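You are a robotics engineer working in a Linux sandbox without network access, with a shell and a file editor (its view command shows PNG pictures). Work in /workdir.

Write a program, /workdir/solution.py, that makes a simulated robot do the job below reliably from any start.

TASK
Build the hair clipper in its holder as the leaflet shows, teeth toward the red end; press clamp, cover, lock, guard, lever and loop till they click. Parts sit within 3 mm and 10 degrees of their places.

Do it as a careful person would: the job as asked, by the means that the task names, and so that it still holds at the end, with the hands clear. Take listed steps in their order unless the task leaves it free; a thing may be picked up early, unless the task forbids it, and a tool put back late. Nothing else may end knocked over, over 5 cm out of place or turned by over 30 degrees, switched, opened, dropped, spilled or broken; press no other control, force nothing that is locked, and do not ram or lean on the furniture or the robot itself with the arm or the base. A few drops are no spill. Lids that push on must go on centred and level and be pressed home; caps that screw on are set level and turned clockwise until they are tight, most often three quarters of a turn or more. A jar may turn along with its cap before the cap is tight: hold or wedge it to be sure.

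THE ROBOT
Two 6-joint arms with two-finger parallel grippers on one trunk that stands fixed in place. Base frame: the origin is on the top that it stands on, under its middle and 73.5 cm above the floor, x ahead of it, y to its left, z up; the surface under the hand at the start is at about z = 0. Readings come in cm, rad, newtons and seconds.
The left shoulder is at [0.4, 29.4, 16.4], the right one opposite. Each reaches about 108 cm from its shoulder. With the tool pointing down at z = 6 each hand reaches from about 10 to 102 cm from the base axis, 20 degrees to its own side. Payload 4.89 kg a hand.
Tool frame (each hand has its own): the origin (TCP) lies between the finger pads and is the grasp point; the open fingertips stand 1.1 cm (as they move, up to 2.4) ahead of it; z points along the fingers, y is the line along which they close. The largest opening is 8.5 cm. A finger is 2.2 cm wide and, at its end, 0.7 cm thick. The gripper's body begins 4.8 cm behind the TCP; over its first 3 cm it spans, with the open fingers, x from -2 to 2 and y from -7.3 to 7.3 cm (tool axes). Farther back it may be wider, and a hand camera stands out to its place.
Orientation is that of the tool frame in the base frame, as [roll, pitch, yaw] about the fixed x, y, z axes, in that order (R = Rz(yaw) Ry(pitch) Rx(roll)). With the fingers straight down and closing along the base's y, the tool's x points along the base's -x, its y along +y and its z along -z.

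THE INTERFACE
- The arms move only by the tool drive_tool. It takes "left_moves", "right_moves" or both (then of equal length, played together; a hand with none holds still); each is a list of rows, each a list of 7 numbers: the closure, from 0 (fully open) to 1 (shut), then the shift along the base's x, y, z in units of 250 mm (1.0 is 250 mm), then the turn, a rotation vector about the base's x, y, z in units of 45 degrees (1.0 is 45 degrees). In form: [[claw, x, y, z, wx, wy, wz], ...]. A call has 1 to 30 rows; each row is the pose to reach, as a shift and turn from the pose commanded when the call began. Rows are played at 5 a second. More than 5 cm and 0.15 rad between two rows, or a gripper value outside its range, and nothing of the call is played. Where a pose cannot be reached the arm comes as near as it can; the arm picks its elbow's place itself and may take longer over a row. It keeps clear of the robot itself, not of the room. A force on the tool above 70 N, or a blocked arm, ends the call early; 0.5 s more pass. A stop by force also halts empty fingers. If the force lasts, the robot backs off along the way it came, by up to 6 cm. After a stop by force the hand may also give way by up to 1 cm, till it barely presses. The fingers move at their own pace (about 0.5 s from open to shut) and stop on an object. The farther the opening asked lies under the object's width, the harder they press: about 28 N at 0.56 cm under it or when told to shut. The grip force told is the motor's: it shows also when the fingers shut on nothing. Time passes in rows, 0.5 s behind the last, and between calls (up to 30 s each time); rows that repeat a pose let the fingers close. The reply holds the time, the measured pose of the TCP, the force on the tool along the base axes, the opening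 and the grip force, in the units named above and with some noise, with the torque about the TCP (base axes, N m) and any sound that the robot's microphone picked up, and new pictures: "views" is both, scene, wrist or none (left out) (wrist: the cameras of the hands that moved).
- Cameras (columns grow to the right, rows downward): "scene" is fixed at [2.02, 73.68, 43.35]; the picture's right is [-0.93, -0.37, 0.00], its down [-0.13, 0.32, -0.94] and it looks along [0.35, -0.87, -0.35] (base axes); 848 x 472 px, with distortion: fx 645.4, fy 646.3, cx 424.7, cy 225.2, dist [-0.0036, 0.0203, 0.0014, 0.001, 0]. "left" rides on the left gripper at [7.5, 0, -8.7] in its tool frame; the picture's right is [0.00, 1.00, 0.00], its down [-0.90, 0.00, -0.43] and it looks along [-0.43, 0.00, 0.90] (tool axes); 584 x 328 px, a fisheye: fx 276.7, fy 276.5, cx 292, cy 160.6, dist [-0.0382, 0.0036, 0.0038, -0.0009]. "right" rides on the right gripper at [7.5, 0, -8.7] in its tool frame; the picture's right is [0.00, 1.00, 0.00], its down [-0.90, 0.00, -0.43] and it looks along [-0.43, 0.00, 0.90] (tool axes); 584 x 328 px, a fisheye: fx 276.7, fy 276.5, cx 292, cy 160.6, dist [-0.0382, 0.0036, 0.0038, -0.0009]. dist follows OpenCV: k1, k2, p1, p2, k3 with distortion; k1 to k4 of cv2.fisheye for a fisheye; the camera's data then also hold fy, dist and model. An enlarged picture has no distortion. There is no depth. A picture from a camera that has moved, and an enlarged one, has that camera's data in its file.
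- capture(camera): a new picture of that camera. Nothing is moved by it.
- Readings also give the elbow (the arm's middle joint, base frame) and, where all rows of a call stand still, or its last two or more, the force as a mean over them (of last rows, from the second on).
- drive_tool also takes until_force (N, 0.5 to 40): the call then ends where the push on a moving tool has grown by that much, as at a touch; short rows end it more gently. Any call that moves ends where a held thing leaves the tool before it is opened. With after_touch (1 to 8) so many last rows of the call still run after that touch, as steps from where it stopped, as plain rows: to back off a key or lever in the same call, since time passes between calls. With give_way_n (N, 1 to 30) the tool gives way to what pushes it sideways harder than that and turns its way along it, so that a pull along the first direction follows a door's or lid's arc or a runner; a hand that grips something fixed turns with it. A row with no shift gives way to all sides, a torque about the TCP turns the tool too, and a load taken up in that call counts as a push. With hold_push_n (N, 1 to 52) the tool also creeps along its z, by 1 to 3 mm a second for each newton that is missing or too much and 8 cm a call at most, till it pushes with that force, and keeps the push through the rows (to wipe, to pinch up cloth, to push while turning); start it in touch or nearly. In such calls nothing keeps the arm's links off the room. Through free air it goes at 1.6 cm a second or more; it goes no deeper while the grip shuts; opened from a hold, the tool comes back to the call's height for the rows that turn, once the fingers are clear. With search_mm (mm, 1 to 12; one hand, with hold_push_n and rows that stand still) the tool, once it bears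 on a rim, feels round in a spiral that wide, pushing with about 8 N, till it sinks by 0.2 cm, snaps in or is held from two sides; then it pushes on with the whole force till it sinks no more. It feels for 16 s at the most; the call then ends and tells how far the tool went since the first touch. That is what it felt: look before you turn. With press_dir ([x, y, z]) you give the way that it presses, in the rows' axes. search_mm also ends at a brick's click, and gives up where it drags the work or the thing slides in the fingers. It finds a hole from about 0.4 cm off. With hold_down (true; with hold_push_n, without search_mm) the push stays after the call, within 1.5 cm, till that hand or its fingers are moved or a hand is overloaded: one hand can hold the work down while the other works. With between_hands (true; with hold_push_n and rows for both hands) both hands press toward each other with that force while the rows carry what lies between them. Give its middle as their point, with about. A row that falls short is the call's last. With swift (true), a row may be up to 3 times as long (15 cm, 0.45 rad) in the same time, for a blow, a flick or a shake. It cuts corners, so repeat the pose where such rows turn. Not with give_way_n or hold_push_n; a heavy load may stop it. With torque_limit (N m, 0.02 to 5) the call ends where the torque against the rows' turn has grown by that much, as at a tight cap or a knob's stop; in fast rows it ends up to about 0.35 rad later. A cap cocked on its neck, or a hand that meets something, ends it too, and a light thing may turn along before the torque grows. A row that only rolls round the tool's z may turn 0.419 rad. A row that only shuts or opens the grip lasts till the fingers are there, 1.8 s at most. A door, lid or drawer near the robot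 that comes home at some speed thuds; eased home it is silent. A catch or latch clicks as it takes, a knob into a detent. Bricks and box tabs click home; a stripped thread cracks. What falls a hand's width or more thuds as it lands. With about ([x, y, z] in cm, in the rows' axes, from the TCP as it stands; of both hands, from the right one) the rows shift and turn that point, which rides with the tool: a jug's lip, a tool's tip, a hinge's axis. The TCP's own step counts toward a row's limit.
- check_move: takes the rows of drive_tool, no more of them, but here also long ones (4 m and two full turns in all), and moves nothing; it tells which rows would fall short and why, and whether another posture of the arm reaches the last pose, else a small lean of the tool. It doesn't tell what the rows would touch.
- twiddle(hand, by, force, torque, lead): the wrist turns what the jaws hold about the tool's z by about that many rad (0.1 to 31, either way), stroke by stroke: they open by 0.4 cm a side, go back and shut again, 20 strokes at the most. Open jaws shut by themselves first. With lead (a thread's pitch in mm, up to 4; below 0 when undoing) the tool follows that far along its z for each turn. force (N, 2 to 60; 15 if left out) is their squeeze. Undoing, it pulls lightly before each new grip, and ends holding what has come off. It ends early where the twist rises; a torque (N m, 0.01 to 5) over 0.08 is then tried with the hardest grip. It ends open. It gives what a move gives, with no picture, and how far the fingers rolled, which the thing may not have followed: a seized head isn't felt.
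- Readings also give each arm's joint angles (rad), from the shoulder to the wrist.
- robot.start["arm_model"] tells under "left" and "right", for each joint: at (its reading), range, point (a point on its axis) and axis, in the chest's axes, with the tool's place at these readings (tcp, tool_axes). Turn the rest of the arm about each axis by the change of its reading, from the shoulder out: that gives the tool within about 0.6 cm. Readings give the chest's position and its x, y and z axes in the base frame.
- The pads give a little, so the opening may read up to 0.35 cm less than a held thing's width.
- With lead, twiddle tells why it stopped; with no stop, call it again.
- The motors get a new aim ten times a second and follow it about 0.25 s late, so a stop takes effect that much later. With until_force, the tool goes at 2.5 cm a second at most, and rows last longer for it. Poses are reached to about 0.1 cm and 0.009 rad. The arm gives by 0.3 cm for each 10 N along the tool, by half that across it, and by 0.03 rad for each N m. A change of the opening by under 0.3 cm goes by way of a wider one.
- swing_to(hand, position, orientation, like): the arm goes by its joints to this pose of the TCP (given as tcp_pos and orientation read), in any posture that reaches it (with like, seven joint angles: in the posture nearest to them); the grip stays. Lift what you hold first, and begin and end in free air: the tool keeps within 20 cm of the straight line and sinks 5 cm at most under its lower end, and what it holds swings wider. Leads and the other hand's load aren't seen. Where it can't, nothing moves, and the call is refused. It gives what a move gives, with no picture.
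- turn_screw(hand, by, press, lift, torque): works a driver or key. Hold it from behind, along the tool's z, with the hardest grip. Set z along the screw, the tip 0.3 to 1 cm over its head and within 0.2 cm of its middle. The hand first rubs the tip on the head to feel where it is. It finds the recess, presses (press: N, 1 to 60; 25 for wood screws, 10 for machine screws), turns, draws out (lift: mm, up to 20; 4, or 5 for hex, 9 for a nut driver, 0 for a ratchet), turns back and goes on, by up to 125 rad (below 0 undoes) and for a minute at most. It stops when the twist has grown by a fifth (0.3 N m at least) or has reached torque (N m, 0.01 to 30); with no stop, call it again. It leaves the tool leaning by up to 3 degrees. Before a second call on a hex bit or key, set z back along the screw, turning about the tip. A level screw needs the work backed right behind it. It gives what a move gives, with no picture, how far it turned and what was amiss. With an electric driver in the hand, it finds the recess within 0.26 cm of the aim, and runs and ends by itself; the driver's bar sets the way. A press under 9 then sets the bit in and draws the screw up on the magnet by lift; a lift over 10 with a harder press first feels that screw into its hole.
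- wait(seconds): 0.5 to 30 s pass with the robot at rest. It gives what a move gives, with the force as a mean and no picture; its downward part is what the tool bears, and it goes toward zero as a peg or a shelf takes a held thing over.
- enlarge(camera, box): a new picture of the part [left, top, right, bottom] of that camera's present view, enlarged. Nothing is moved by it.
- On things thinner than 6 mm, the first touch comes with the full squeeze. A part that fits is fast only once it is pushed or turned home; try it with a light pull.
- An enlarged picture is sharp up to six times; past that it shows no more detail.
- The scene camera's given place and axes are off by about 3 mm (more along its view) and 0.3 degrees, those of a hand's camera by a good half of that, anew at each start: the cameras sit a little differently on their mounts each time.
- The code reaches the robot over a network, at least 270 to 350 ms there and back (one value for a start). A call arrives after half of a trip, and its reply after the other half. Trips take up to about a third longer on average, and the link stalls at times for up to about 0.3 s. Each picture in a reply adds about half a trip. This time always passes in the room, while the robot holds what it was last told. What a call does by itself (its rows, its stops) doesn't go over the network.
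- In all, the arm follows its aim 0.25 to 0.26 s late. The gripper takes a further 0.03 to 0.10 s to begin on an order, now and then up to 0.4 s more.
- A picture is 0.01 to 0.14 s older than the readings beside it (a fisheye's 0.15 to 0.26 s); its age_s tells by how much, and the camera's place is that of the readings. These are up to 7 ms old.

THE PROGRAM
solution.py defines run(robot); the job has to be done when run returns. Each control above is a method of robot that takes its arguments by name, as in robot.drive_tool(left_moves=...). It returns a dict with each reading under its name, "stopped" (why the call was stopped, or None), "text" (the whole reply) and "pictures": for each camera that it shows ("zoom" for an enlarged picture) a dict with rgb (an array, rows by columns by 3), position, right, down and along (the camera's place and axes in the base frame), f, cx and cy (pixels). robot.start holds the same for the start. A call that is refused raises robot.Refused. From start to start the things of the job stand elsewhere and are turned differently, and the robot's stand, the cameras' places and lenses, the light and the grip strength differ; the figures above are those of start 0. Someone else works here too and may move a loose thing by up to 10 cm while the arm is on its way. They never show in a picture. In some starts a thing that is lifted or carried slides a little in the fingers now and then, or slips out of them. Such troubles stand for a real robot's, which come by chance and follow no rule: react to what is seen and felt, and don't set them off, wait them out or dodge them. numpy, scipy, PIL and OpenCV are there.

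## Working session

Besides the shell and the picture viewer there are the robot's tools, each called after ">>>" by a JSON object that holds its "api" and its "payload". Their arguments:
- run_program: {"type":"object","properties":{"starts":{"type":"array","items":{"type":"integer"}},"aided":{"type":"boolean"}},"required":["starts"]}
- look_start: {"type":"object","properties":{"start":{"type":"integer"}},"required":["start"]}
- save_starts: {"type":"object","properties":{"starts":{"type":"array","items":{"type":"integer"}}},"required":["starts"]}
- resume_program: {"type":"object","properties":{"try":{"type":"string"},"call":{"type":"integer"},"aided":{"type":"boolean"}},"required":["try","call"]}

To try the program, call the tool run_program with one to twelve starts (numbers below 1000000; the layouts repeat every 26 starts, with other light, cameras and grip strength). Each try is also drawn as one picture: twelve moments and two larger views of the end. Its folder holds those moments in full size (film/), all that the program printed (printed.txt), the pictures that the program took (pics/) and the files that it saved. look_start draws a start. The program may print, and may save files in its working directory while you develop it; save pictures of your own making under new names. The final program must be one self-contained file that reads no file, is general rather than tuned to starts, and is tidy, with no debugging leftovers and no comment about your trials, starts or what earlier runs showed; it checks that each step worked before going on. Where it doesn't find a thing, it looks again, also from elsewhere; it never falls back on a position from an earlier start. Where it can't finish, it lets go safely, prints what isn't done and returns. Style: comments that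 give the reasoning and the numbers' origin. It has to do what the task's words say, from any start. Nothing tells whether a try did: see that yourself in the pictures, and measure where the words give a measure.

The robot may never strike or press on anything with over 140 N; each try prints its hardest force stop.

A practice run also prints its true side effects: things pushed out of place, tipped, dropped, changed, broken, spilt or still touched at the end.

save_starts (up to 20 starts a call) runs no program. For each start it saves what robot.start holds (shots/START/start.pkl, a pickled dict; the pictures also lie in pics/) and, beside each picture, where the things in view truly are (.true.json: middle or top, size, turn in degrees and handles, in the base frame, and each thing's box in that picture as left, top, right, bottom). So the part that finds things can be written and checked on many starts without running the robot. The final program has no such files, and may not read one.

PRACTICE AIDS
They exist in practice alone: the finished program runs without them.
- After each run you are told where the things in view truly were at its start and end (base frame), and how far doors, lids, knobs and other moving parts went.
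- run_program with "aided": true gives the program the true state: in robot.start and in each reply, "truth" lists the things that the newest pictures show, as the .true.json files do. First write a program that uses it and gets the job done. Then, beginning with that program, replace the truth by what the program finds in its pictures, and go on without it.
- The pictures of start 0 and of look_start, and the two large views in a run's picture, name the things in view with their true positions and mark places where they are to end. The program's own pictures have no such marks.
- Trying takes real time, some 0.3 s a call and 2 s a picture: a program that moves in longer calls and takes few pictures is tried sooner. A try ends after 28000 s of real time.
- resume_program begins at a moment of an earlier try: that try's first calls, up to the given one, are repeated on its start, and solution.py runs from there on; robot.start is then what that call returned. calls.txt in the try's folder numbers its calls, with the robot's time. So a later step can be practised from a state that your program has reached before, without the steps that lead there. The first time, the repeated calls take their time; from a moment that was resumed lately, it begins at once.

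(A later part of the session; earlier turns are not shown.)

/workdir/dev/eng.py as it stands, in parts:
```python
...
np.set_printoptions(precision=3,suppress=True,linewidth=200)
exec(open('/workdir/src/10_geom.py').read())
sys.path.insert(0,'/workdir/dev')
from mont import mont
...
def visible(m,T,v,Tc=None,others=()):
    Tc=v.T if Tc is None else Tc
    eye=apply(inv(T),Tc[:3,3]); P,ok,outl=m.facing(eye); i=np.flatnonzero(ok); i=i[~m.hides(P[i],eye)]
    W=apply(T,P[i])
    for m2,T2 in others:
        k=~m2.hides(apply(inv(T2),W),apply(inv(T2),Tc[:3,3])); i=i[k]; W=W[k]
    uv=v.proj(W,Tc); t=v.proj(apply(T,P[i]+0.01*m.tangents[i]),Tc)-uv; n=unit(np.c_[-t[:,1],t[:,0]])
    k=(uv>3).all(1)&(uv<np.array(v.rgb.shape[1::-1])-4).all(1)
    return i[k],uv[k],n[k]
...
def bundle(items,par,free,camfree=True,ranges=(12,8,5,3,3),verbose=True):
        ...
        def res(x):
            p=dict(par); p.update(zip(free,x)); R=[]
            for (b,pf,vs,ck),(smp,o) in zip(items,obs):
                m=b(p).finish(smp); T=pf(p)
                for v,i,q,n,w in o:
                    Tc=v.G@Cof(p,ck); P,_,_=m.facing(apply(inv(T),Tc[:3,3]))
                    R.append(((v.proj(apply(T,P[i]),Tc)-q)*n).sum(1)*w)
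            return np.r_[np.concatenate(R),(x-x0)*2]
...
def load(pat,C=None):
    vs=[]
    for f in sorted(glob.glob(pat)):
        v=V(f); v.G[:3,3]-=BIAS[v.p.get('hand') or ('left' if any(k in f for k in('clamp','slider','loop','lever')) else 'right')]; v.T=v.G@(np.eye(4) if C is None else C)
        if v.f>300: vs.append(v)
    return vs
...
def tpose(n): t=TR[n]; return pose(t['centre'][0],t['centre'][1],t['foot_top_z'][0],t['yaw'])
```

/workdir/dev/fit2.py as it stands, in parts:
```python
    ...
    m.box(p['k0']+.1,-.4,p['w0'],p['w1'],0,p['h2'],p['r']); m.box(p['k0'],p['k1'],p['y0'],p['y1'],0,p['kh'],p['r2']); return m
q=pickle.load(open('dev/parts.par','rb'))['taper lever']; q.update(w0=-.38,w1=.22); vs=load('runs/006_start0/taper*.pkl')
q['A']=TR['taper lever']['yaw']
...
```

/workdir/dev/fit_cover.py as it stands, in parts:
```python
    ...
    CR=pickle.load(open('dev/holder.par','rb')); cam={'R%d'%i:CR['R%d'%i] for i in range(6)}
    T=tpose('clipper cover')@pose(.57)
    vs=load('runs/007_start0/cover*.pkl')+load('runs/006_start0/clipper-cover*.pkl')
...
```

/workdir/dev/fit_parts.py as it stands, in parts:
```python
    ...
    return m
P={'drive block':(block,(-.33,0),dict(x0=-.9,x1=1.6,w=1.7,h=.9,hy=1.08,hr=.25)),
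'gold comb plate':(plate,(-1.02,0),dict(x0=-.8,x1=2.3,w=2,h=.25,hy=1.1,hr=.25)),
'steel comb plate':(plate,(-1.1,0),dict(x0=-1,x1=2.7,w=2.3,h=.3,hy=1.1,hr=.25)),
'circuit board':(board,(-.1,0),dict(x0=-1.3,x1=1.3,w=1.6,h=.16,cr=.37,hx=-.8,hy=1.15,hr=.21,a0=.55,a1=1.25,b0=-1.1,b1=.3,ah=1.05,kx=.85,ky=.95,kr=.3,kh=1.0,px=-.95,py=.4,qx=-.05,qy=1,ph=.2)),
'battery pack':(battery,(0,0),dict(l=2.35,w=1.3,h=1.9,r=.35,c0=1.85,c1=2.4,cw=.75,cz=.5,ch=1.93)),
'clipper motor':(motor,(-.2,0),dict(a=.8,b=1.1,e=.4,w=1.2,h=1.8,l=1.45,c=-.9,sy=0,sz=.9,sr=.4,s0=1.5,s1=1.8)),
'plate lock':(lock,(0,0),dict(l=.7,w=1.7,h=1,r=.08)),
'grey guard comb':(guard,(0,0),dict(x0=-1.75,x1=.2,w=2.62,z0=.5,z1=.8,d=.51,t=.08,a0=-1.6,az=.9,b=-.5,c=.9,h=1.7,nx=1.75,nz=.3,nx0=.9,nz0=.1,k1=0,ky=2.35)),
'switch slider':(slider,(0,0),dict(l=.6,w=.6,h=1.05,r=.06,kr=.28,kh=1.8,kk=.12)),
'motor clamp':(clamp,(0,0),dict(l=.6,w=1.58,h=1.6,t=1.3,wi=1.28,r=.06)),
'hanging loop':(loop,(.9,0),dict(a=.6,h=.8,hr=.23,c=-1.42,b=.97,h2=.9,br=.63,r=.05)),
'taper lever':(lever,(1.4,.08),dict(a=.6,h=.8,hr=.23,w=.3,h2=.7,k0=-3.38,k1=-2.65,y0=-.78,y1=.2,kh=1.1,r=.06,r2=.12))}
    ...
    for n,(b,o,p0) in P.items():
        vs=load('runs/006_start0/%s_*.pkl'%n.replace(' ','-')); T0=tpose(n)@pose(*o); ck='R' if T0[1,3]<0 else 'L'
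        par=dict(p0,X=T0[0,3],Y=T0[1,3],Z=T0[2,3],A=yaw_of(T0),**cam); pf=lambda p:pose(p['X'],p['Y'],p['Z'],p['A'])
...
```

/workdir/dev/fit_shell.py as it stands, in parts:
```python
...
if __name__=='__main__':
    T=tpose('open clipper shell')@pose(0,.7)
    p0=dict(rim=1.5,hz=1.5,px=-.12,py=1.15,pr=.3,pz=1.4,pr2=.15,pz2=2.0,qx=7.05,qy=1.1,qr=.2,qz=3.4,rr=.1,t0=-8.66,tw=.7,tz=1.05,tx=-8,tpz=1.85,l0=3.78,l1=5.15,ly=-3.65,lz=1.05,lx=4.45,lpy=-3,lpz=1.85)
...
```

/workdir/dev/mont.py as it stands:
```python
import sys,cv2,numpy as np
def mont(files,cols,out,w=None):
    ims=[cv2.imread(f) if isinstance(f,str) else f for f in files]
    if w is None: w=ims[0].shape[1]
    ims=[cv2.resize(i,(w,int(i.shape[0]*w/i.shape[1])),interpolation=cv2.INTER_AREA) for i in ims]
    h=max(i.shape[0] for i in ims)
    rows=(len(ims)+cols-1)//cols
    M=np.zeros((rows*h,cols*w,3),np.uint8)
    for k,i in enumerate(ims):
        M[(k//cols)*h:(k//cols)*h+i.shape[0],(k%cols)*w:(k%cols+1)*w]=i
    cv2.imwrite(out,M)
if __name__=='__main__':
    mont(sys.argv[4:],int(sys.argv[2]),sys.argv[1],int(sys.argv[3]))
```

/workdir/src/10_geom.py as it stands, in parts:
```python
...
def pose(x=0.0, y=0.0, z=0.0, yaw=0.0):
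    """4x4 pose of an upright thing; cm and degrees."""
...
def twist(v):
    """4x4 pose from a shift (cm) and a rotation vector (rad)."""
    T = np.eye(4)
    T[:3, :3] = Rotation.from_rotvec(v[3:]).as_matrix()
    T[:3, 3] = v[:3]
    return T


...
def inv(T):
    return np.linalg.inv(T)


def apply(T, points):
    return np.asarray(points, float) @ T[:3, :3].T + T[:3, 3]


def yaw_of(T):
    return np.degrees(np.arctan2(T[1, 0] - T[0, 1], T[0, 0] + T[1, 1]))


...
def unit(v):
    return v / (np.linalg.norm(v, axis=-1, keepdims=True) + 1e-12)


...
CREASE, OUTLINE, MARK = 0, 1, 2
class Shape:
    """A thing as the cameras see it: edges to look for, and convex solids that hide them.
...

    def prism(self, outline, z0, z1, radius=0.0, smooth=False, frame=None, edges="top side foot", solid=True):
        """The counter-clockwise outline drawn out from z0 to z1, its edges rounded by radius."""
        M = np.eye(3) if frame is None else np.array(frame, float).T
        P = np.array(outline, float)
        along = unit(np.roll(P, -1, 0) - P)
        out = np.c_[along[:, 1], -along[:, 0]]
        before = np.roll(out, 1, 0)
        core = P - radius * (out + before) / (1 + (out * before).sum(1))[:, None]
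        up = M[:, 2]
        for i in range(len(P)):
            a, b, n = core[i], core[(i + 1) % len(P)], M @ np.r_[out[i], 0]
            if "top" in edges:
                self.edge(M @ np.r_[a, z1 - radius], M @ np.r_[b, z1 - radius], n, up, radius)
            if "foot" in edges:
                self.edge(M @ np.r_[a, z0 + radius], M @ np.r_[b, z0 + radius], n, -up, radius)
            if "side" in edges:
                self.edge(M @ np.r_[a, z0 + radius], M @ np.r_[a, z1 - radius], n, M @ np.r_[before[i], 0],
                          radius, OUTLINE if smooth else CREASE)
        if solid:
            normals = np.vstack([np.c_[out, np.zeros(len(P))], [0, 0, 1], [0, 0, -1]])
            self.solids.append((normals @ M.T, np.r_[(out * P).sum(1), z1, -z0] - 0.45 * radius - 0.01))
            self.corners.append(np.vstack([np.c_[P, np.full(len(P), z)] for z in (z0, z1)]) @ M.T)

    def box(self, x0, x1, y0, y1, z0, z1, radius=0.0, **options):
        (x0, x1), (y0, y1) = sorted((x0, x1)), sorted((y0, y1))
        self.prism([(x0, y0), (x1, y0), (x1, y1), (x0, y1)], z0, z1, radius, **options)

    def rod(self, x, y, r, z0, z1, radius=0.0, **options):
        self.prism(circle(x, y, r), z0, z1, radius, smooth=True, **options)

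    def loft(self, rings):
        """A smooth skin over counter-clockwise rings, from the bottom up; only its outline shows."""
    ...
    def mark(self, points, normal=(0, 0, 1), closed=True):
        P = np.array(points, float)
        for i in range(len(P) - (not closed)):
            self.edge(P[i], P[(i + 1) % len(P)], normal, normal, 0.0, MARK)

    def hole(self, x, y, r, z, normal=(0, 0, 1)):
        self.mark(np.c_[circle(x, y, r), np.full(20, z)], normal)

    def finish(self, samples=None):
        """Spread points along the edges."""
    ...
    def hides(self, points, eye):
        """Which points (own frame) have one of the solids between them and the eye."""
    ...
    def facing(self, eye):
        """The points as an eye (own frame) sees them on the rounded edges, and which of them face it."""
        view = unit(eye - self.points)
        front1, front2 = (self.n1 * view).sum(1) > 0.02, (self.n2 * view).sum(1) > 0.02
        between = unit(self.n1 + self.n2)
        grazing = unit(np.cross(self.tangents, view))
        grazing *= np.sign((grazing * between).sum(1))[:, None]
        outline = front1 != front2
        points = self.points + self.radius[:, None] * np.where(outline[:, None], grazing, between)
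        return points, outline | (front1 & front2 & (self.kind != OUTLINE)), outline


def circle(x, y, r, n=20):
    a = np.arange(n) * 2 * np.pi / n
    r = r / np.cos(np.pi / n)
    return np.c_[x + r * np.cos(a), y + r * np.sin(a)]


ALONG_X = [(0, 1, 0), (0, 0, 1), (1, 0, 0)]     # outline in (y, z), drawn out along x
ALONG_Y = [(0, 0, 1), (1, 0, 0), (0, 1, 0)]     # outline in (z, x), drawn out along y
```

View /workdir/runs/007_start0/film.png

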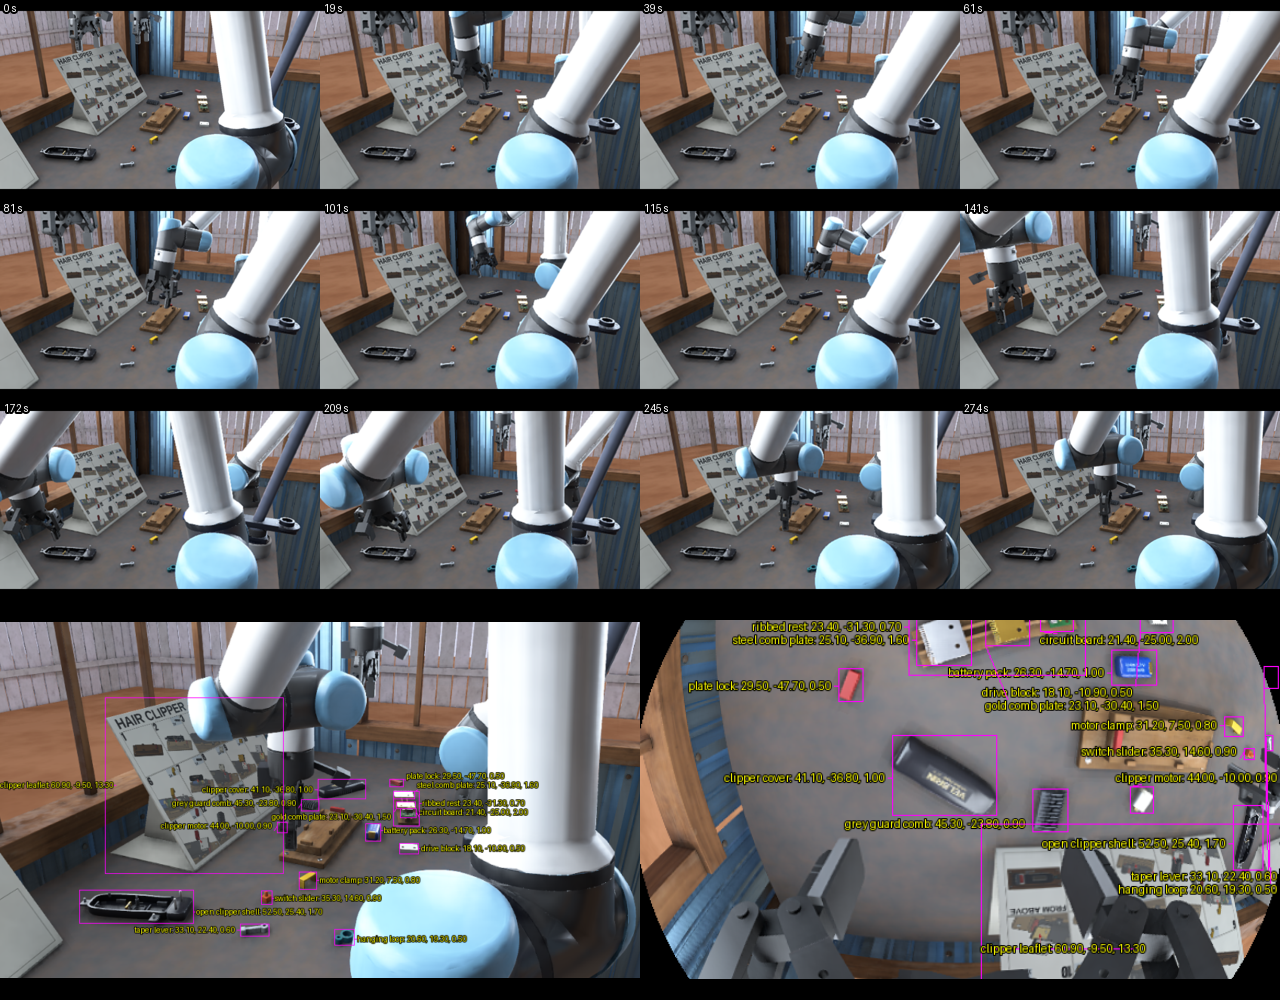

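```bash
cd /workdir && cat > src/00_head.py <<'E'
"""Builds the hair clipper in its holder, in the order of the leaflet.

Lengths are cm, angles degrees unless a name says otherwise. Each thing has a frame of its
own with z up from its foot and x toward the teeth of the finished clipper. The hand's frame
is the tool's turned upright: y along the closing line, z up, the camera on its -x side.
"""
import cv2
import numpy as np
from scipy.spatial.transform import Rotation


E
cat > src/20_models.py <<'E'
# ---------------------------------------------------------------- the things
# All sizes were measured on the things themselves, in enlarged pictures from several sides.

# Half of the line where shell and cover meet, outside and inside, and half of the head; (x, y).
RIM = np.array([(-7.04, 0), (-6.99, .91), (-6.76, 1.41), (-6.22, 1.76), (-5.51, 2.0), (-4.5, 2.1), (-3, 2.23),
                (-1.5, 2.26), (0, 2.27), (1, 2.25), (2, 2.18), (3.5, 2.09), (4.5, 2.15), (5.2, 2.2), (5.71, 2.12),
                (5.89, 1.85), (5.87, 0)])
RIM_INSIDE = np.array([(-6.72, 0), (-6.7, .81), (-6.51, 1.21), (-6.07, 1.5), (-5.46, 1.69), (-4.5, 1.8), (-3, 1.93),
                       (-1.5, 1.96), (0, 1.97), (1, 1.95), (2, 1.88), (3.5, 1.79), (4.5, 1.85), (5.2, 1.87),
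                       (5.51, 1.76), (5.64, 1.3), (5.66, 0)])
HEAD = np.array([(5.85, 1.62), (5.98, 2.01), (6.38, 2.23), (7, 2.25), (7.71, 2.21), (8.26, 2.09), (8.58, 1.69),
                 (8.64, 1.0)])
# The shell's ribs as (x0, x1, y0, y1, top); one with y0 > 0 has a twin on the other side.
RIBS = [(-6.32, -6.09, -.7, .7, .88), (-3.72, -2.13, 1.34, 1.58, .9), (-1.18, -.94, -.8, .8, 1.08),
        (-.28, .01, -.5, .5, .58), (.37, 1.05, .65, .84, .61), (1.31, 1.6, -.5, .5, .59), (2.06, 2.3, -.79, .79, .79),
        (2.96, 4.54, 1.24, 1.64, .88), (5.19, 5.43, .7, 1.29, .8), (-5.03, -4.64, 1.56, 1.71, 1.88),
        (5.16, 5.55, 1.66, 1.81, 1.88)]


def mirrored(half):
    return np.vstack([half * [1, -1], half[::-1]])


def holder_shape():
    s = Shape(0.3)
    s.box(-11.48, 11.48, -4.48, 4.48, 0.04, 1.2, 0.09)
    s.box(-9.18, 8.36, -2.97, 2.97, 1.1, 3.0, 0.09, edges="top side")
    s.box(7.48, 8.28, -1.57, 1.57, 2.9, 3.89, 0.04, edges="top side")
    s.box(-9.08, -8.38, -1.15, 1.15, 2.9, 3.67, 0.04, edges="top side")
    for side in (1, -1):
        for x in (5.6, -2.8):
            s.box(x - 0.67, x + 0.67, side * 2.36, side * 2.95, 2.9, 3.89, 0.04, edges="top side")
        for x in (10.4, -10.4):
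            s.rod(x, side * 3.3, 0.4, 1.15, 1.37, 0.02, edges="top")
    return s.finish()


def rest_shape():
    s = Shape(0.3)
    s.box(-9, 9, -2.2, 2.2, 0, 0.5, 0.08)
    for side in (1, -1):
        s.box(-8.7, 8.7, side * 0.41, side * 0.79, 0.4, 1.4, 0.05, edges="top side")
    return s.finish()


def shell_shape():
    s = Shape(0.15)
    for side in (1, -1):
        outer, inner = RIM * [1, side], RIM_INSIDE * [1, side]
        for line in (outer, inner):
            s.mark(np.c_[line, np.full(len(line), 1.5)], closed=False)
        corners = [0, 1, 3, 5, 8, 11, 13, 15, 16]
        for i, j in zip(corners, corners[1:]):
            s.prism(np.array([outer[i], inner[i], inner[j], outer[j]])[::side], 0.1, 1.45, edges="")
        s.rod(-0.138, side * 1.146, 0.275, 0.25, 1.35, 0.02, edges="top side")
        s.rod(-0.138, side * 1.146, 0.14, 1.35, 1.94, 0.08, edges="top side")
        s.rod(7.05, side * 1.1, 0.195, 1.5, 3.36, 0.1, edges="top side")
    s.prism(mirrored(HEAD), 0.1, 1.5, 0.05, smooth=True, edges="top")
    s.box(-6.5, 6, -1.8, 1.8, 0, 0.25, edges="")
    for x0, x1, y0, y1, top in RIBS:
        for side in (1, -1)[:1 + (y0 > 0)]:
            s.box(x0, x1, side * y0, side * y1, 0.25, top, 0.04, edges="top")
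    s.box(-8.6, -6.9, -0.68, 0.68, 0.7, 1.06, 0.05, edges="top")
    s.box(3.82, 5.135, -3.67, -2.0, 0.7, 1.04, 0.05, edges="top")
    for x, y in ((-7.977, 0), (4.456, -3.04)):
        s.rod(x, y, 0.195, 1.05, 1.83, 0.1, edges="top side")
    return s.finish()


def cover_shape():
    s = Shape(0.15)
    rim = mirrored(RIM[1:-1])
    levels = [(0, 1, 0, 0), (.97, .98, .02, .02), (1.36, .955, .19, .22), (1.69, .87, .53, .46), (1.96, .4, 1.0, .75)]
    s.loft([np.c_[np.interp(rim[:, 0], [-7.2, -4.5, 4.5, 6.1], [tail - 7.2, 0.3 * tail - 4.5, 4.5, 6.1 - front]),
                  rim[:, 1] * width, np.full(len(rim), z)] for z, width, tail, front in levels])
    s.mark([(-3.75, -0.9, 1.99), (2.25, -0.9, 1.99), (2.25, 0.9, 1.99), (-3.75, 0.9, 1.99)])
    s.prism(mirrored(np.array([(-6.85, .85), (-6.1, 1.6), (-4.5, 1.95), (5.7, 1.95)])), 0.05, 1.3, edges="")
    s.box(-6.1, 5.3, -1.5, 1.5, 1.3, 1.75, edges="")
    return s.finish()


def slider_shape():
    s = Shape(0.07)
    s.box(-0.6, 0.6, -0.6, 0.6, 0, 1.0, 0.1)
    s.rod(0, 0, 0.3, 0.95, 1.82, 0.15, edges="top side")
    return s.finish()


def board_shape():
    s = Shape(0.1)
    s.box(-1.3, 1.3, -1.6, 1.6, 0, 0.16, 0.01, edges="top")
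    s.hole(0, 0, 0.38, 0.16)
    for side in (1, -1):
        s.hole(-0.8, side * 1.15, 0.206, 0.16)
    s.box(0.51, 1.24, -1.08, 0.29, 0.16, 1.06, 0.02)
    s.rod(0.885, 0.9, 0.3, 0.16, 0.97, 0.03, edges="top side")
    for x, y in ((-0.95, 0), (-0.95, 0.4), (-0.95, -0.4), (-0.05, 1.02), (-0.05, -1.02)):
        s.box(x - 0.15, x + 0.15, y - 0.08, y + 0.08, 0.16, 0.22, edges="top", solid=False)
    return s.finish()


def motor_shape():
    s = Shape(0.1)
    section = mirrored(np.array([(0, .79), (.44, 1.12), (.9, 1.19), (1.36, 1.12), (1.8, .79)]))
    s.prism(section, -0.91, 1.39, 0.02, smooth=True, frame=ALONG_X)
    s.prism(section, -1.39, -0.91, 0.02, smooth=True, frame=ALONG_X, edges="side foot")
    s.rod(0.88, 0, 0.4, 1.49, 1.79, 0.02, frame=ALONG_X)
    return s.finish()


def battery_shape():
    s = Shape(0.12)
    s.box(-2.39, 2.39, -1.3, 1.3, 0, 1.9, 0.45, creases=False)
    s.box(1.8, 2.4, -0.74, 0.74, 0.5, 1.92, 0.05)
    return s.finish()


def clamp_shape():
    s = Shape(0.1)
    s.box(-0.6, 0.6, -1.575, 1.575, 1.28, 1.62, 0.09)
    for side in (1, -1):
        s.box(-0.6, 0.6, side * 1.26, side * 1.575, 0, 1.35, 0.09, edges="side foot")
    return s.finish()


def pinned_shape(x0, x1, half_width, height, teeth=0.0):
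    """The block and the two plates: a slab with a hole for each of the head's pins."""
    s = Shape(0.1)
    s.box(x0, x1, -half_width, half_width, 0, height, 0.02, edges="top" if teeth else "top side foot")
    for side in (1, -1):
        s.hole(0, side * 1.1, 0.255, height)
    if teeth:
        s.box(x1, x1 + teeth, 0.05 - half_width, half_width - 0.05, 0, height - 0.08, edges="")
    return s.finish()


def lock_shape():
    s = Shape(0.1)
    s.box(-0.7, 0.7, -1.7, 1.7, 0, 0.98, 0.1)
    return s.finish()


def guard_shape():
    s = Shape(0.2)
    s.box(-1.78, 0.2, -2.61, 2.61, 0.62, 0.87, 0.03)
    fin = [(-1.58, .82), (1.11, .09), (1.71, .45), (.8, 1.67), (-.63, 1.67), (-1.58, 1.16)]
    for k in range(-5, 6):
        s.prism(fin[::-1], 0.51 * k - 0.077, 0.51 * k + 0.077, frame=ALONG_Y, edges="top foot")
    for side in (1, -1):
        s.box(-1.78, 0.11, side * 2.32, side * 2.61, 0, 0.65, 0.03, edges="side foot")
    return s.finish()


def lever_shape():
    s = Shape(0.1)
    s.rod(0, 0, 0.596, 0, 0.86, 0.09)
    s.hole(0, 0, 0.235, 0.86)
    s.box(-3.3, -0.4, -0.39, 0.195, 0, 0.84, 0.1)
    s.box(-3.4, -2.71, -0.77, 0.2, 0, 1.05, 0.15)
    return s.finish()


def loop_shape():
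    s = Shape(0.1)
    for x, outside, inside in ((0, 0.585, 0.234), (-1.435, 0.99, 0.64)):
        s.rod(x, 0, outside, 0, 0.89, 0.08)
        s.hole(x, 0, inside, 0.89)
    return s.finish()


E
python - <<'E'
s=open('/workdir/src/10_geom.py').read()
s=s.replace('''ALONG_X = [(0, 1, 0), (0, 0, 1), (1, 0, 0)]     # outline in (y, z), drawn out along x
ALONG_Y = [(0, 0, 1), (1, 0, 0), (0, 1, 0)]     # outline in (z, x), drawn out along y''','''ALONG_X = [(0, 0, 1), (0, -1, 0), (1, 0, 0)]    # outline in (z, -y), drawn out along x
ALONG_Y = [(1, 0, 0), (0, 0, 1), (0, -1, 0)]    # outline in (x, z), drawn out along -y''')
s=s.replace('''smooth=False, frame=None, edges="top side foot", solid=True):''','''smooth=False, creases=True, frame=None,
              edges="top side foot", solid=True):''')
s=s.replace('''        up = M[:, 2]
''','''        up, kind = M[:, 2], CREASE if creases else OUTLINE
''')
s=s.replace("n, up, radius)","n, up, radius, kind)").replace("n, -up, radius)","n, -up, radius, kind)").replace("radius, OUTLINE if smooth else CREASE)","radius, OUTLINE if smooth else kind)")
open('/workdir/src/10_geom.py','w').write(s)
s=open('/workdir/src/20_models.py').read()
s=s.replace("fin[::-1]","fin")
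open('/workdir/src/20_models.py','w').write(s)
E
cat > src/30_vision.py <<'E'
# ---------------------------------------------------------------- seeing

class View:
    """A picture and the pose of its camera (x right, y down, z along)."""

    def __init__(self, picture, camera):
        self.rgb = np.ascontiguousarray(picture["rgb"])
        self.camera = camera
        self.size = np.array(self.rgb.shape[1::-1])
        self.focal = np.array([picture["f"], picture.get("fy", picture["f"])], float)
        self.centre = np.array([picture["cx"], picture["cy"]], float)
        self.fisheye = np.array(picture["dist"][:4], float) if picture.get("model") == "fisheye" else None
        self.smooth = cv2.GaussianBlur(self.rgb.astype(np.float32), (0, 0), 0.9)

    def project(self, points):
        P = (np.asarray(points, float) - self.camera[:3, 3]) @ self.camera[:3, :3]
        if self.fisheye is None:
            return self.centre + self.focal * P[..., :2] / np.maximum(P[..., 2:], 1e-3)
        radius = np.linalg.norm(P[..., :2], axis=-1, keepdims=True) + 1e-12
        angle = np.arctan2(radius, P[..., 2:])
        return self.centre + self.focal * P[..., :2] / radius * self.bent(angle)

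    def bent(self, angle):
        return angle * np.polyval(np.r_[self.fisheye[::-1], 1], angle ** 2)

    def meet(self, pixels, z):
        """Where the rays of these pixels meet the level z."""
        q = (np.asarray(pixels, float) - self.centre) / self.focal
        if self.fisheye is not None:
            radius = np.linalg.norm(q, axis=-1, keepdims=True) + 1e-12
            angles = np.linspace(0, 1.45, 200)
            q = q / radius * np.tan(np.interp(radius, self.bent(angles), angles))
        ray = np.concatenate([q, np.ones_like(q[..., :1])], -1) @ self.camera[:3, :3].T
        return self.camera[:3, 3] + ray * (z - self.camera[2, 3]) / ray[..., 2:]

    def scale(self, point):
        """Pixels per cm at this point."""
        return np.linalg.norm(self.project(point + 0.01 * self.camera[:3, 1]) - self.project(point)) * 100

    def inside(self, pixels, margin=3):
        return ((pixels >= margin) & (pixels < self.size - margin - 1)).all(-1)

    def sample(self, pixels):
        Q = np.asarray(pixels, np.float32)
        return cv2.remap(self.smooth, Q[..., 0], Q[..., 1], cv2.INTER_LINEAR, borderMode=cv2.BORDER_REPLICATE)

    def edges_of(self, shape, T, hiders=()):
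        """The shape's edge points in sight (own frame), their pixels, and the edges' normals in the picture."""
        eye = apply(inv(T), self.camera[:3, 3])
        points, facing = shape.facing(eye)
        seen = np.flatnonzero(facing)
        seen = seen[~shape.hides(points[seen], eye)]
        for other, place in hiders:
            back = inv(place)
            seen = seen[~other.hides(apply(back @ T, points[seen]), apply(back, self.camera[:3, 3]))]
        pixels = self.project(apply(T, points[seen]))
        along = self.project(apply(T, points[seen] + 0.01 * shape.tangents[seen])) - pixels
        return points[seen], pixels, unit(np.c_[-along[:, 1], along[:, 0]])

    def nearest_edges(self, pixels, normals, reach):
        """For each pixel: how far along its normal the likeliest edge lies, and how clear that is (0 to 1)."""
        steps = np.arange(-np.ceil(reach) - 1, np.ceil(reach) + 1.01, 0.5)
        line = pixels[:, None] + normals[:, None] * steps[:, None]
        along = np.c_[normals[:, 1], -normals[:, 0]][:, None]
        before, middle, after = (self.sample(line + d * along) for d in (-1.5, 0, 1.5))
        profile = (before + middle + after) / 3
        across = np.linalg.norm(profile[:, 2:] - profile[:, :-2], axis=2)
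        # A true edge changes across the line and not along it.
        clear = np.maximum(0, across - 0.5 * np.linalg.norm(after - before, axis=2)[:, 1:-1])[:, 1:-1]
        peak = (across[:, 1:-1] >= across[:, :-2]) & (across[:, 1:-1] > across[:, 2:])
        merit = peak * clear ** 0.7 * np.exp(-(steps[2:-2] / reach) ** 2)
        rows, best = np.arange(len(pixels)), merit.argmax(1)
        a, b, c = (across[rows, best + k] for k in range(3))
        offset = steps[best + 2] + 0.25 * np.clip((a - c) / np.minimum(a - 2 * b + c, -1e-6), -1, 1)
        strength = (clear * peak)[rows, best] ** 2
        return offset, strength / (strength + FAINT ** 2)


FAINT = 4.0         # grey levels per pixel: an edge this faint counts half; the cameras' grain stays under it
EDGE_ERROR = 0.06   # cm: what one edge point is worth, given that its neighbours share the model's error


def matches(view, shape, T, reach, hiders):
    """Edge points (own frame), where the picture has them, their normals and weights; reach in cm."""
    points, pixels, normals = view.edges_of(shape, T, hiders)
    keep = view.inside(pixels)
    points, pixels, normals = points[keep], pixels[keep], normals[keep]
    if not len(points):
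        return points, pixels, normals, np.zeros(0)
    offset, weight = view.nearest_edges(pixels, normals, max(2.0, reach * view.scale(apply(T, points.mean(0)))))
    return points, pixels + normals * offset[:, None], normals, weight


def settle(misfit, weight, v, spread, tolerance):
    """Robust Gauss-Newton steps on misfit(v) (cm), with v held near zero by its spread."""
    free = np.flatnonzero(spread)
    for _ in range(4):
        r = misfit(v)
        J = np.array([(misfit(v + 1e-4 * np.eye(len(v))[k]) - r) / 1e-4 for k in free]).T
        w = weight / (1 + (r / tolerance) ** 2) / EDGE_ERROR ** 2
        v = v.copy()
        v[free] -= np.linalg.solve(J.T @ (J * w[:, None]) + np.diag(spread[free] ** -2.0),
                                   J.T @ (w * r) + v[free] / spread[free] ** 2)
    return v


def fit(view, shape, start, spread, hiders=(), about=None, reaches=(0.2, 0.12, 0.07, 0.05)):
    """Lays the shape's edges on the picture's. spread: how far it may shift (cm) and turn (rad) in the frame
    about. Gives the pose and the share of the edges that were found there."""
    about = start if about is None else about
    spread, rest, v = np.array(spread, float), inv(about) @ start, np.zeros(6)
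    for reach in reaches:
        T = about @ twist(v) @ rest
        points, pixels, normals, weight = matches(view, shape, T, reach, hiders)
        if len(points) < 8:
            return start, 0.0
        scale = view.scale(apply(T, points.mean(0)))

        def misfit(u):
            return ((view.project(apply(about @ twist(u) @ rest, points)) - pixels) * normals).sum(1) / scale
        v = settle(misfit, weight, v, spread, max(0.3 * reach, 0.6 / scale))
    return about @ twist(v) @ rest, float(np.mean(weight * np.exp(-(misfit(v) / max(0.035, 1 / scale)) ** 2)))


def scan(view, shape, poses, radius, grain, hiders=(), keep=3):
    """Tries each pose at every level shift up to radius, in steps of grain (cm); gives the best (merit, pose)."""
    middle = apply(poses[0], shape.middle)
    shrink = min(1.0, 1 / (grain * view.scale(middle)))
    span = int(np.ceil(radius * view.scale(middle) * shrink))
    small = cv2.GaussianBlur(cv2.resize(view.rgb, None, fx=shrink, fy=shrink, interpolation=cv2.INTER_AREA)
                             .astype(np.float32), (0, 0), 0.6)
    gy, gx = np.gradient(small, axis=(0, 1))
    ways = np.arange(12) * np.pi / 12
    power = np.array([((gx * np.cos(a) + gy * np.sin(a)) ** 2).sum(2) for a in ways])
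    maps = (power - np.roll(power, 6, 0)) / (power + np.roll(power, 6, 0) + (1.5 * FAINT) ** 2)
    pad = 2 * span + 1
    maps = np.pad(np.maximum(maps, -0.2).astype(np.float32), ((0, 0), (pad, pad), (pad, pad)))
    windows = np.lib.stride_tricks.sliding_window_view(maps, (pad, pad), (1, 2))
    found = []
    for T in poses:
        _, pixels, normals = view.edges_of(shape, T, hiders)
        if len(pixels) < 8:
            continue
        every = 1 + len(pixels) // 250
        corner = np.round((pixels[::every] + 0.5) * shrink - 0.5).astype(int) + pad - span
        corner = np.clip(corner, 0, np.array(windows.shape[2:0:-1]) - 1)
        way = np.round(np.arctan2(normals[::every, 1], normals[::every, 0]) * 12 / np.pi).astype(int) % 12
        merit = windows[way, corner[:, 1], corner[:, 0]].mean(0)
        row, column = np.unravel_index(merit.argmax(), merit.shape)
        middle = apply(T, shape.middle)
        shift = view.meet(view.project(middle) + np.array([column - span, row - span]) / shrink, middle[2]) - middle
        found.append((float(merit.max()), pose(*shift) @ T))
    best = []
    for merit, T in sorted(found, key=lambda f: -f[0]):
        if len(best) < keep and all(apart(shape, T, other) > 4 * grain for _, other in best):
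            best.append((merit, T))
    return best


def apart(shape, A, B):
    """How far the shape's farthest point moves between two poses."""
    return np.linalg.norm(apply(A, shape.hull) - apply(B, shape.hull), axis=1).max()


E
python - <<'E'
s=open('/workdir/src/10_geom.py').read()
s=s.replace("return points, outline | (front1 & front2 & (self.kind != OUTLINE)), outline","return points, outline | (front1 & front2 & (self.kind != OUTLINE))")
open('/workdir/src/10_geom.py','w').write(s)
E
cp dev/eng.py dev/eng_old.py; sed -i 's/P,ok,outl=m.facing(eye)/P,ok=m.facing(eye)/; s/P,_,_=m.facing/P,_=m.facing/' dev/eng.py
cat > dev/lib.py <<'E'
import glob,pickle,json,sys,time,os
sys.path.insert(0,'/workdir/dev')
from mont import mont
for _f in sorted(glob.glob('/workdir/src/*.py')): exec(compile(open(_f).read(),_f,'exec'))
np.set_printoptions(precision=3,suppress=True,linewidth=200)
def draw(v,items,scale=1,hiders=(),col=(255,0,255),im=None):
    if im is None: im=cv2.resize(v.rgb[...,::-1],None,fx=scale,fy=scale,interpolation=cv2.INTER_CUBIC)
    for m,T in items:
        _,uv,_=v.edges_of(m,T,hiders)
        for p in uv[v.inside(uv)]: cv2.circle(im,tuple(np.round(((p+.5)*scale-.5)*16).astype(int).tolist()),14,col,-1,cv2.LINE_AA,4)
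    return im
def label(im,t,y=20):
    cv2.putText(im,t,(4,y),0,.6,(0,0,0),4); cv2.putText(im,t,(4,y),0,.6,(0,255,255),1); return im
E
cat > dev/t2.py <<'E'
import sys;sys.path.insert(0,'dev')
from lib import *
import eng
S={'drive block':(pinned_shape(-.9,1.6,1.7,.9),(-.35,0)),'gold comb plate':(pinned_shape(-.8,2.3,2,.24,.5),(-1,0)),'steel comb plate':(pinned_shape(-1,2.7,2.3,.3,.5),(-1.1,0)),'circuit board':(board_shape(),(0,0)),'battery pack':(battery_shape(),(0,0)),'clipper motor':(motor_shape(),(-.2,0)),'plate lock':(lock_shape(),(0,0)),'grey guard comb':(guard_shape(),(0,0)),'switch slider':(slider_shape(),(0,0)),'motor clamp':(clamp_shape(),(0,0)),'hanging loop':(loop_shape(),(.9,0)),'taper lever':(lever_shape(),(1.4,.08)),'clipper cover':(cover_shape(),(.57,0)),'open clipper shell':(shell_shape(),(0,.7))}
CR=twist(np.array([-.074,-.008,.066,-.002,-.004,.002])); CL=twist(np.array([.035,0,0,0,0,0.]))
I=[]
for n,(m,o) in S.items():
    T0=eng.tpose(n)@pose(*o); vs=eng.load('runs/006_start0/%s_*.pkl'%n.replace(' ','-')) if 'shell' not in n else eng.load('runs/007_start0/shell_*.pkl')[:4]
    out=[]
    for k,e in enumerate(vs):
        v=View(e.p,e.G@(CR if T0[1,3]<0 else CL)); t=time.time()
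        c=apply(T0,m.middle)+[.5,-.4,0]
        ps=[pose(c[0],c[1],T0[2,3],a)@pose(-m.middle[0],-m.middle[1]) for a in np.arange(0,360,4.)]
        b=scan(v,m,ps,1.5,max(.06,m.reach/30)); t1=time.time()-t
        F=sorted([fit(v,m,T,[.3,.3,0,0,0,.1],reaches=(max(.2,m.reach/15),.12,.07,.05))+(s,) for s,T in b],key=lambda f:-f[1]); T,q,s=F[0]
        d=inv(T0)@T; out.append('(%.2f %.2f %.1f s%.2f q%.2f|%.2f)'%(d[0,3],d[1,3],yaw_of(d),s,q,max([f[1] for f in F if apart(m,f[0],T)>.5]+[0])))
        if k==0: I.append(label(draw(v,[(m,T)]),n))
    print(n[:12],'%.1f %.1f'%(t1,time.time()-t-t1),*out)
mont(I,5,'v/a.png',390)
E
python dev/t2.py
```

```text
drive block 0.1 0.0 (-0.02 -0.07 0.6 s0.88 q0.86|0.73) (0.03 -0.04 0.5 s0.89 q0.85|0.70) (0.02 -0.04 0.3 s0.58 q0.84|0.70) (0.04 -0.02 0.5 s0.87 q0.83|0.69) (0.03 -0.05 0.3 s0.95 q0.97|0.74)
gold comb pl 0.1 0.0 (-0.00 -0.04 0.4 s0.49 q0.88|0.68) (0.01 -0.05 0.4 s0.84 q0.90|0.69) (-0.06 -0.05 -0.0 s0.42 q0.76|0.60) (0.01 -0.05 0.4 s0.84 q0.89|0.68) (0.00 -0.03 0.2 s0.47 q0.90|0.72)
steel comb p 0.1 0.0 (-0.01 0.00 0.3 s0.90 q0.88|0.69) (0.02 -0.03 0.3 s0.94 q0.92|0.73) (-0.04 0.00 0.4 s0.49 q0.80|0.65) (0.02 -0.04 0.3 s0.93 q0.89|0.71) (-0.03 -0.01 0.4 s0.83 q0.87|0.71)
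circuit boar 0.1 0.1 (-0.01 -0.05 0.4 s0.40 q0.69|0.00) (-0.03 -0.02 0.3 s0.67 q0.80|0.35) (-0.03 -0.03 0.2 s0.49 q0.80|0.00) (-0.03 -0.02 0.2 s0.65 q0.80|0.00) (-0.05 -0.03 0.3 s0.72 q0.79|0.43)
battery pack 0.1 0.0 (0.09 0.07 -0.6 s0.80 q0.51|0.42) (-0.01 0.09 0.5 s0.67 q0.61|0.42) (0.04 0.05 -0.2 s0.73 q0.56|0.38) (-0.03 0.07 -0.6 s0.82 q0.44|0.42) (-0.04 0.05 -0.5 s0.86 q0.85|0.70)
clipper moto 0.1 0.0 (-0.02 -0.01 0.5 s0.54 q0.73|0.56) (-0.01 -0.03 0.2 s0.58 q0.83|0.00) (-0.01 0.01 0.5 s0.58 q0.79|0.61) (-0.02 -0.00 0.4 s0.56 q0.81|0.58) (0.01 -0.03 0.3 s0.72 q0.82|0.59)
plate lock 0.2 0.1 (0.02 -0.04 0.3 s0.79 q0.75|0.75) (0.06 -0.04 -179.5 s0.86 q0.77|0.77) (0.03 0.00 -179.7 s0.81 q0.74|0.74) (0.06 -0.03 -179.5 s0.86 q0.77|0.77) (0.01 -0.02 -179.5 s0.83 q0.80|0.80)
grey guard c 0.3 0.1 (0.08 -0.01 -0.2 s0.67 q0.71|0.23) (0.06 -0.04 -0.0 s0.67 q0.71|0.65) (0.10 -0.02 0.0 s0.65 q0.70|0.00) (0.08 -0.05 -0.1 s0.72 q0.73|0.21) (-0.05 -0.02 -0.2 s0.67 q0.74|0.61)
switch slide 0.1 0.1 (-0.06 -0.05 -178.7 s0.83 q0.72|0.72) (-0.02 -0.05 0.0 s0.79 q0.78|0.78) (-0.03 -0.04 -91.5 s0.74 q0.64|0.63) (-0.02 -0.08 177.7 s0.81 q0.72|0.72) (-0.04 -0.06 180.0 s0.91 q0.88|0.88)
motor clamp 0.1 0.0 (0.01 0.08 179.5 s0.67 q0.78|0.77) (-0.00 0.06 -179.8 s0.68 q0.84|0.84) (0.02 0.02 0.3 s0.82 q0.79|0.79) (-0.00 0.03 -0.4 s0.85 q0.81|0.81) (-0.01 0.04 -0.2 s0.93 q0.78|0.78)
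hanging loop 0.1 0.0 (0.02 0.09 -0.3 s0.83 q0.77|0.00) (0.02 0.10 -0.2 s0.83 q0.76|0.52) (0.02 0.07 0.0 s0.85 q0.77|0.53) (0.00 0.06 -0.0 s0.84 q0.77|0.00) (0.00 0.06 -0.1 s0.89 q0.93|0.00)
taper lever 0.1 0.0 (0.04 -0.06 0.1 s0.78 q0.81|0.42) (0.03 -0.05 -0.0 s0.64 q0.75|0.46) (0.02 -0.09 0.4 s0.83 q0.83|0.42) (0.05 -0.06 0.1 s0.82 q0.82|0.43) (0.05 -0.05 0.0 s0.83 q0.89|0.42)
clipper cove 0.1 0.1 (-0.02 0.04 -0.3 s0.78 q0.63|0.36) (-0.00 0.05 -0.4 s0.78 q0.78|0.50) (-0.00 0.03 -0.4 s0.82 q0.70|0.52) (0.06 0.01 -0.9 s0.71 q0.29|0.22)
open clipper 1.1 0.2 (0.05 0.01 -0.0 s0.49 q0.74|0.21) (-0.00 0.20 -1.6 s0.44 q0.33|0.31) (0.01 0.08 0.0 s0.46 q0.73|0.16) (0.02 0.11 0.0 s0.53 q0.72|0.17)
```

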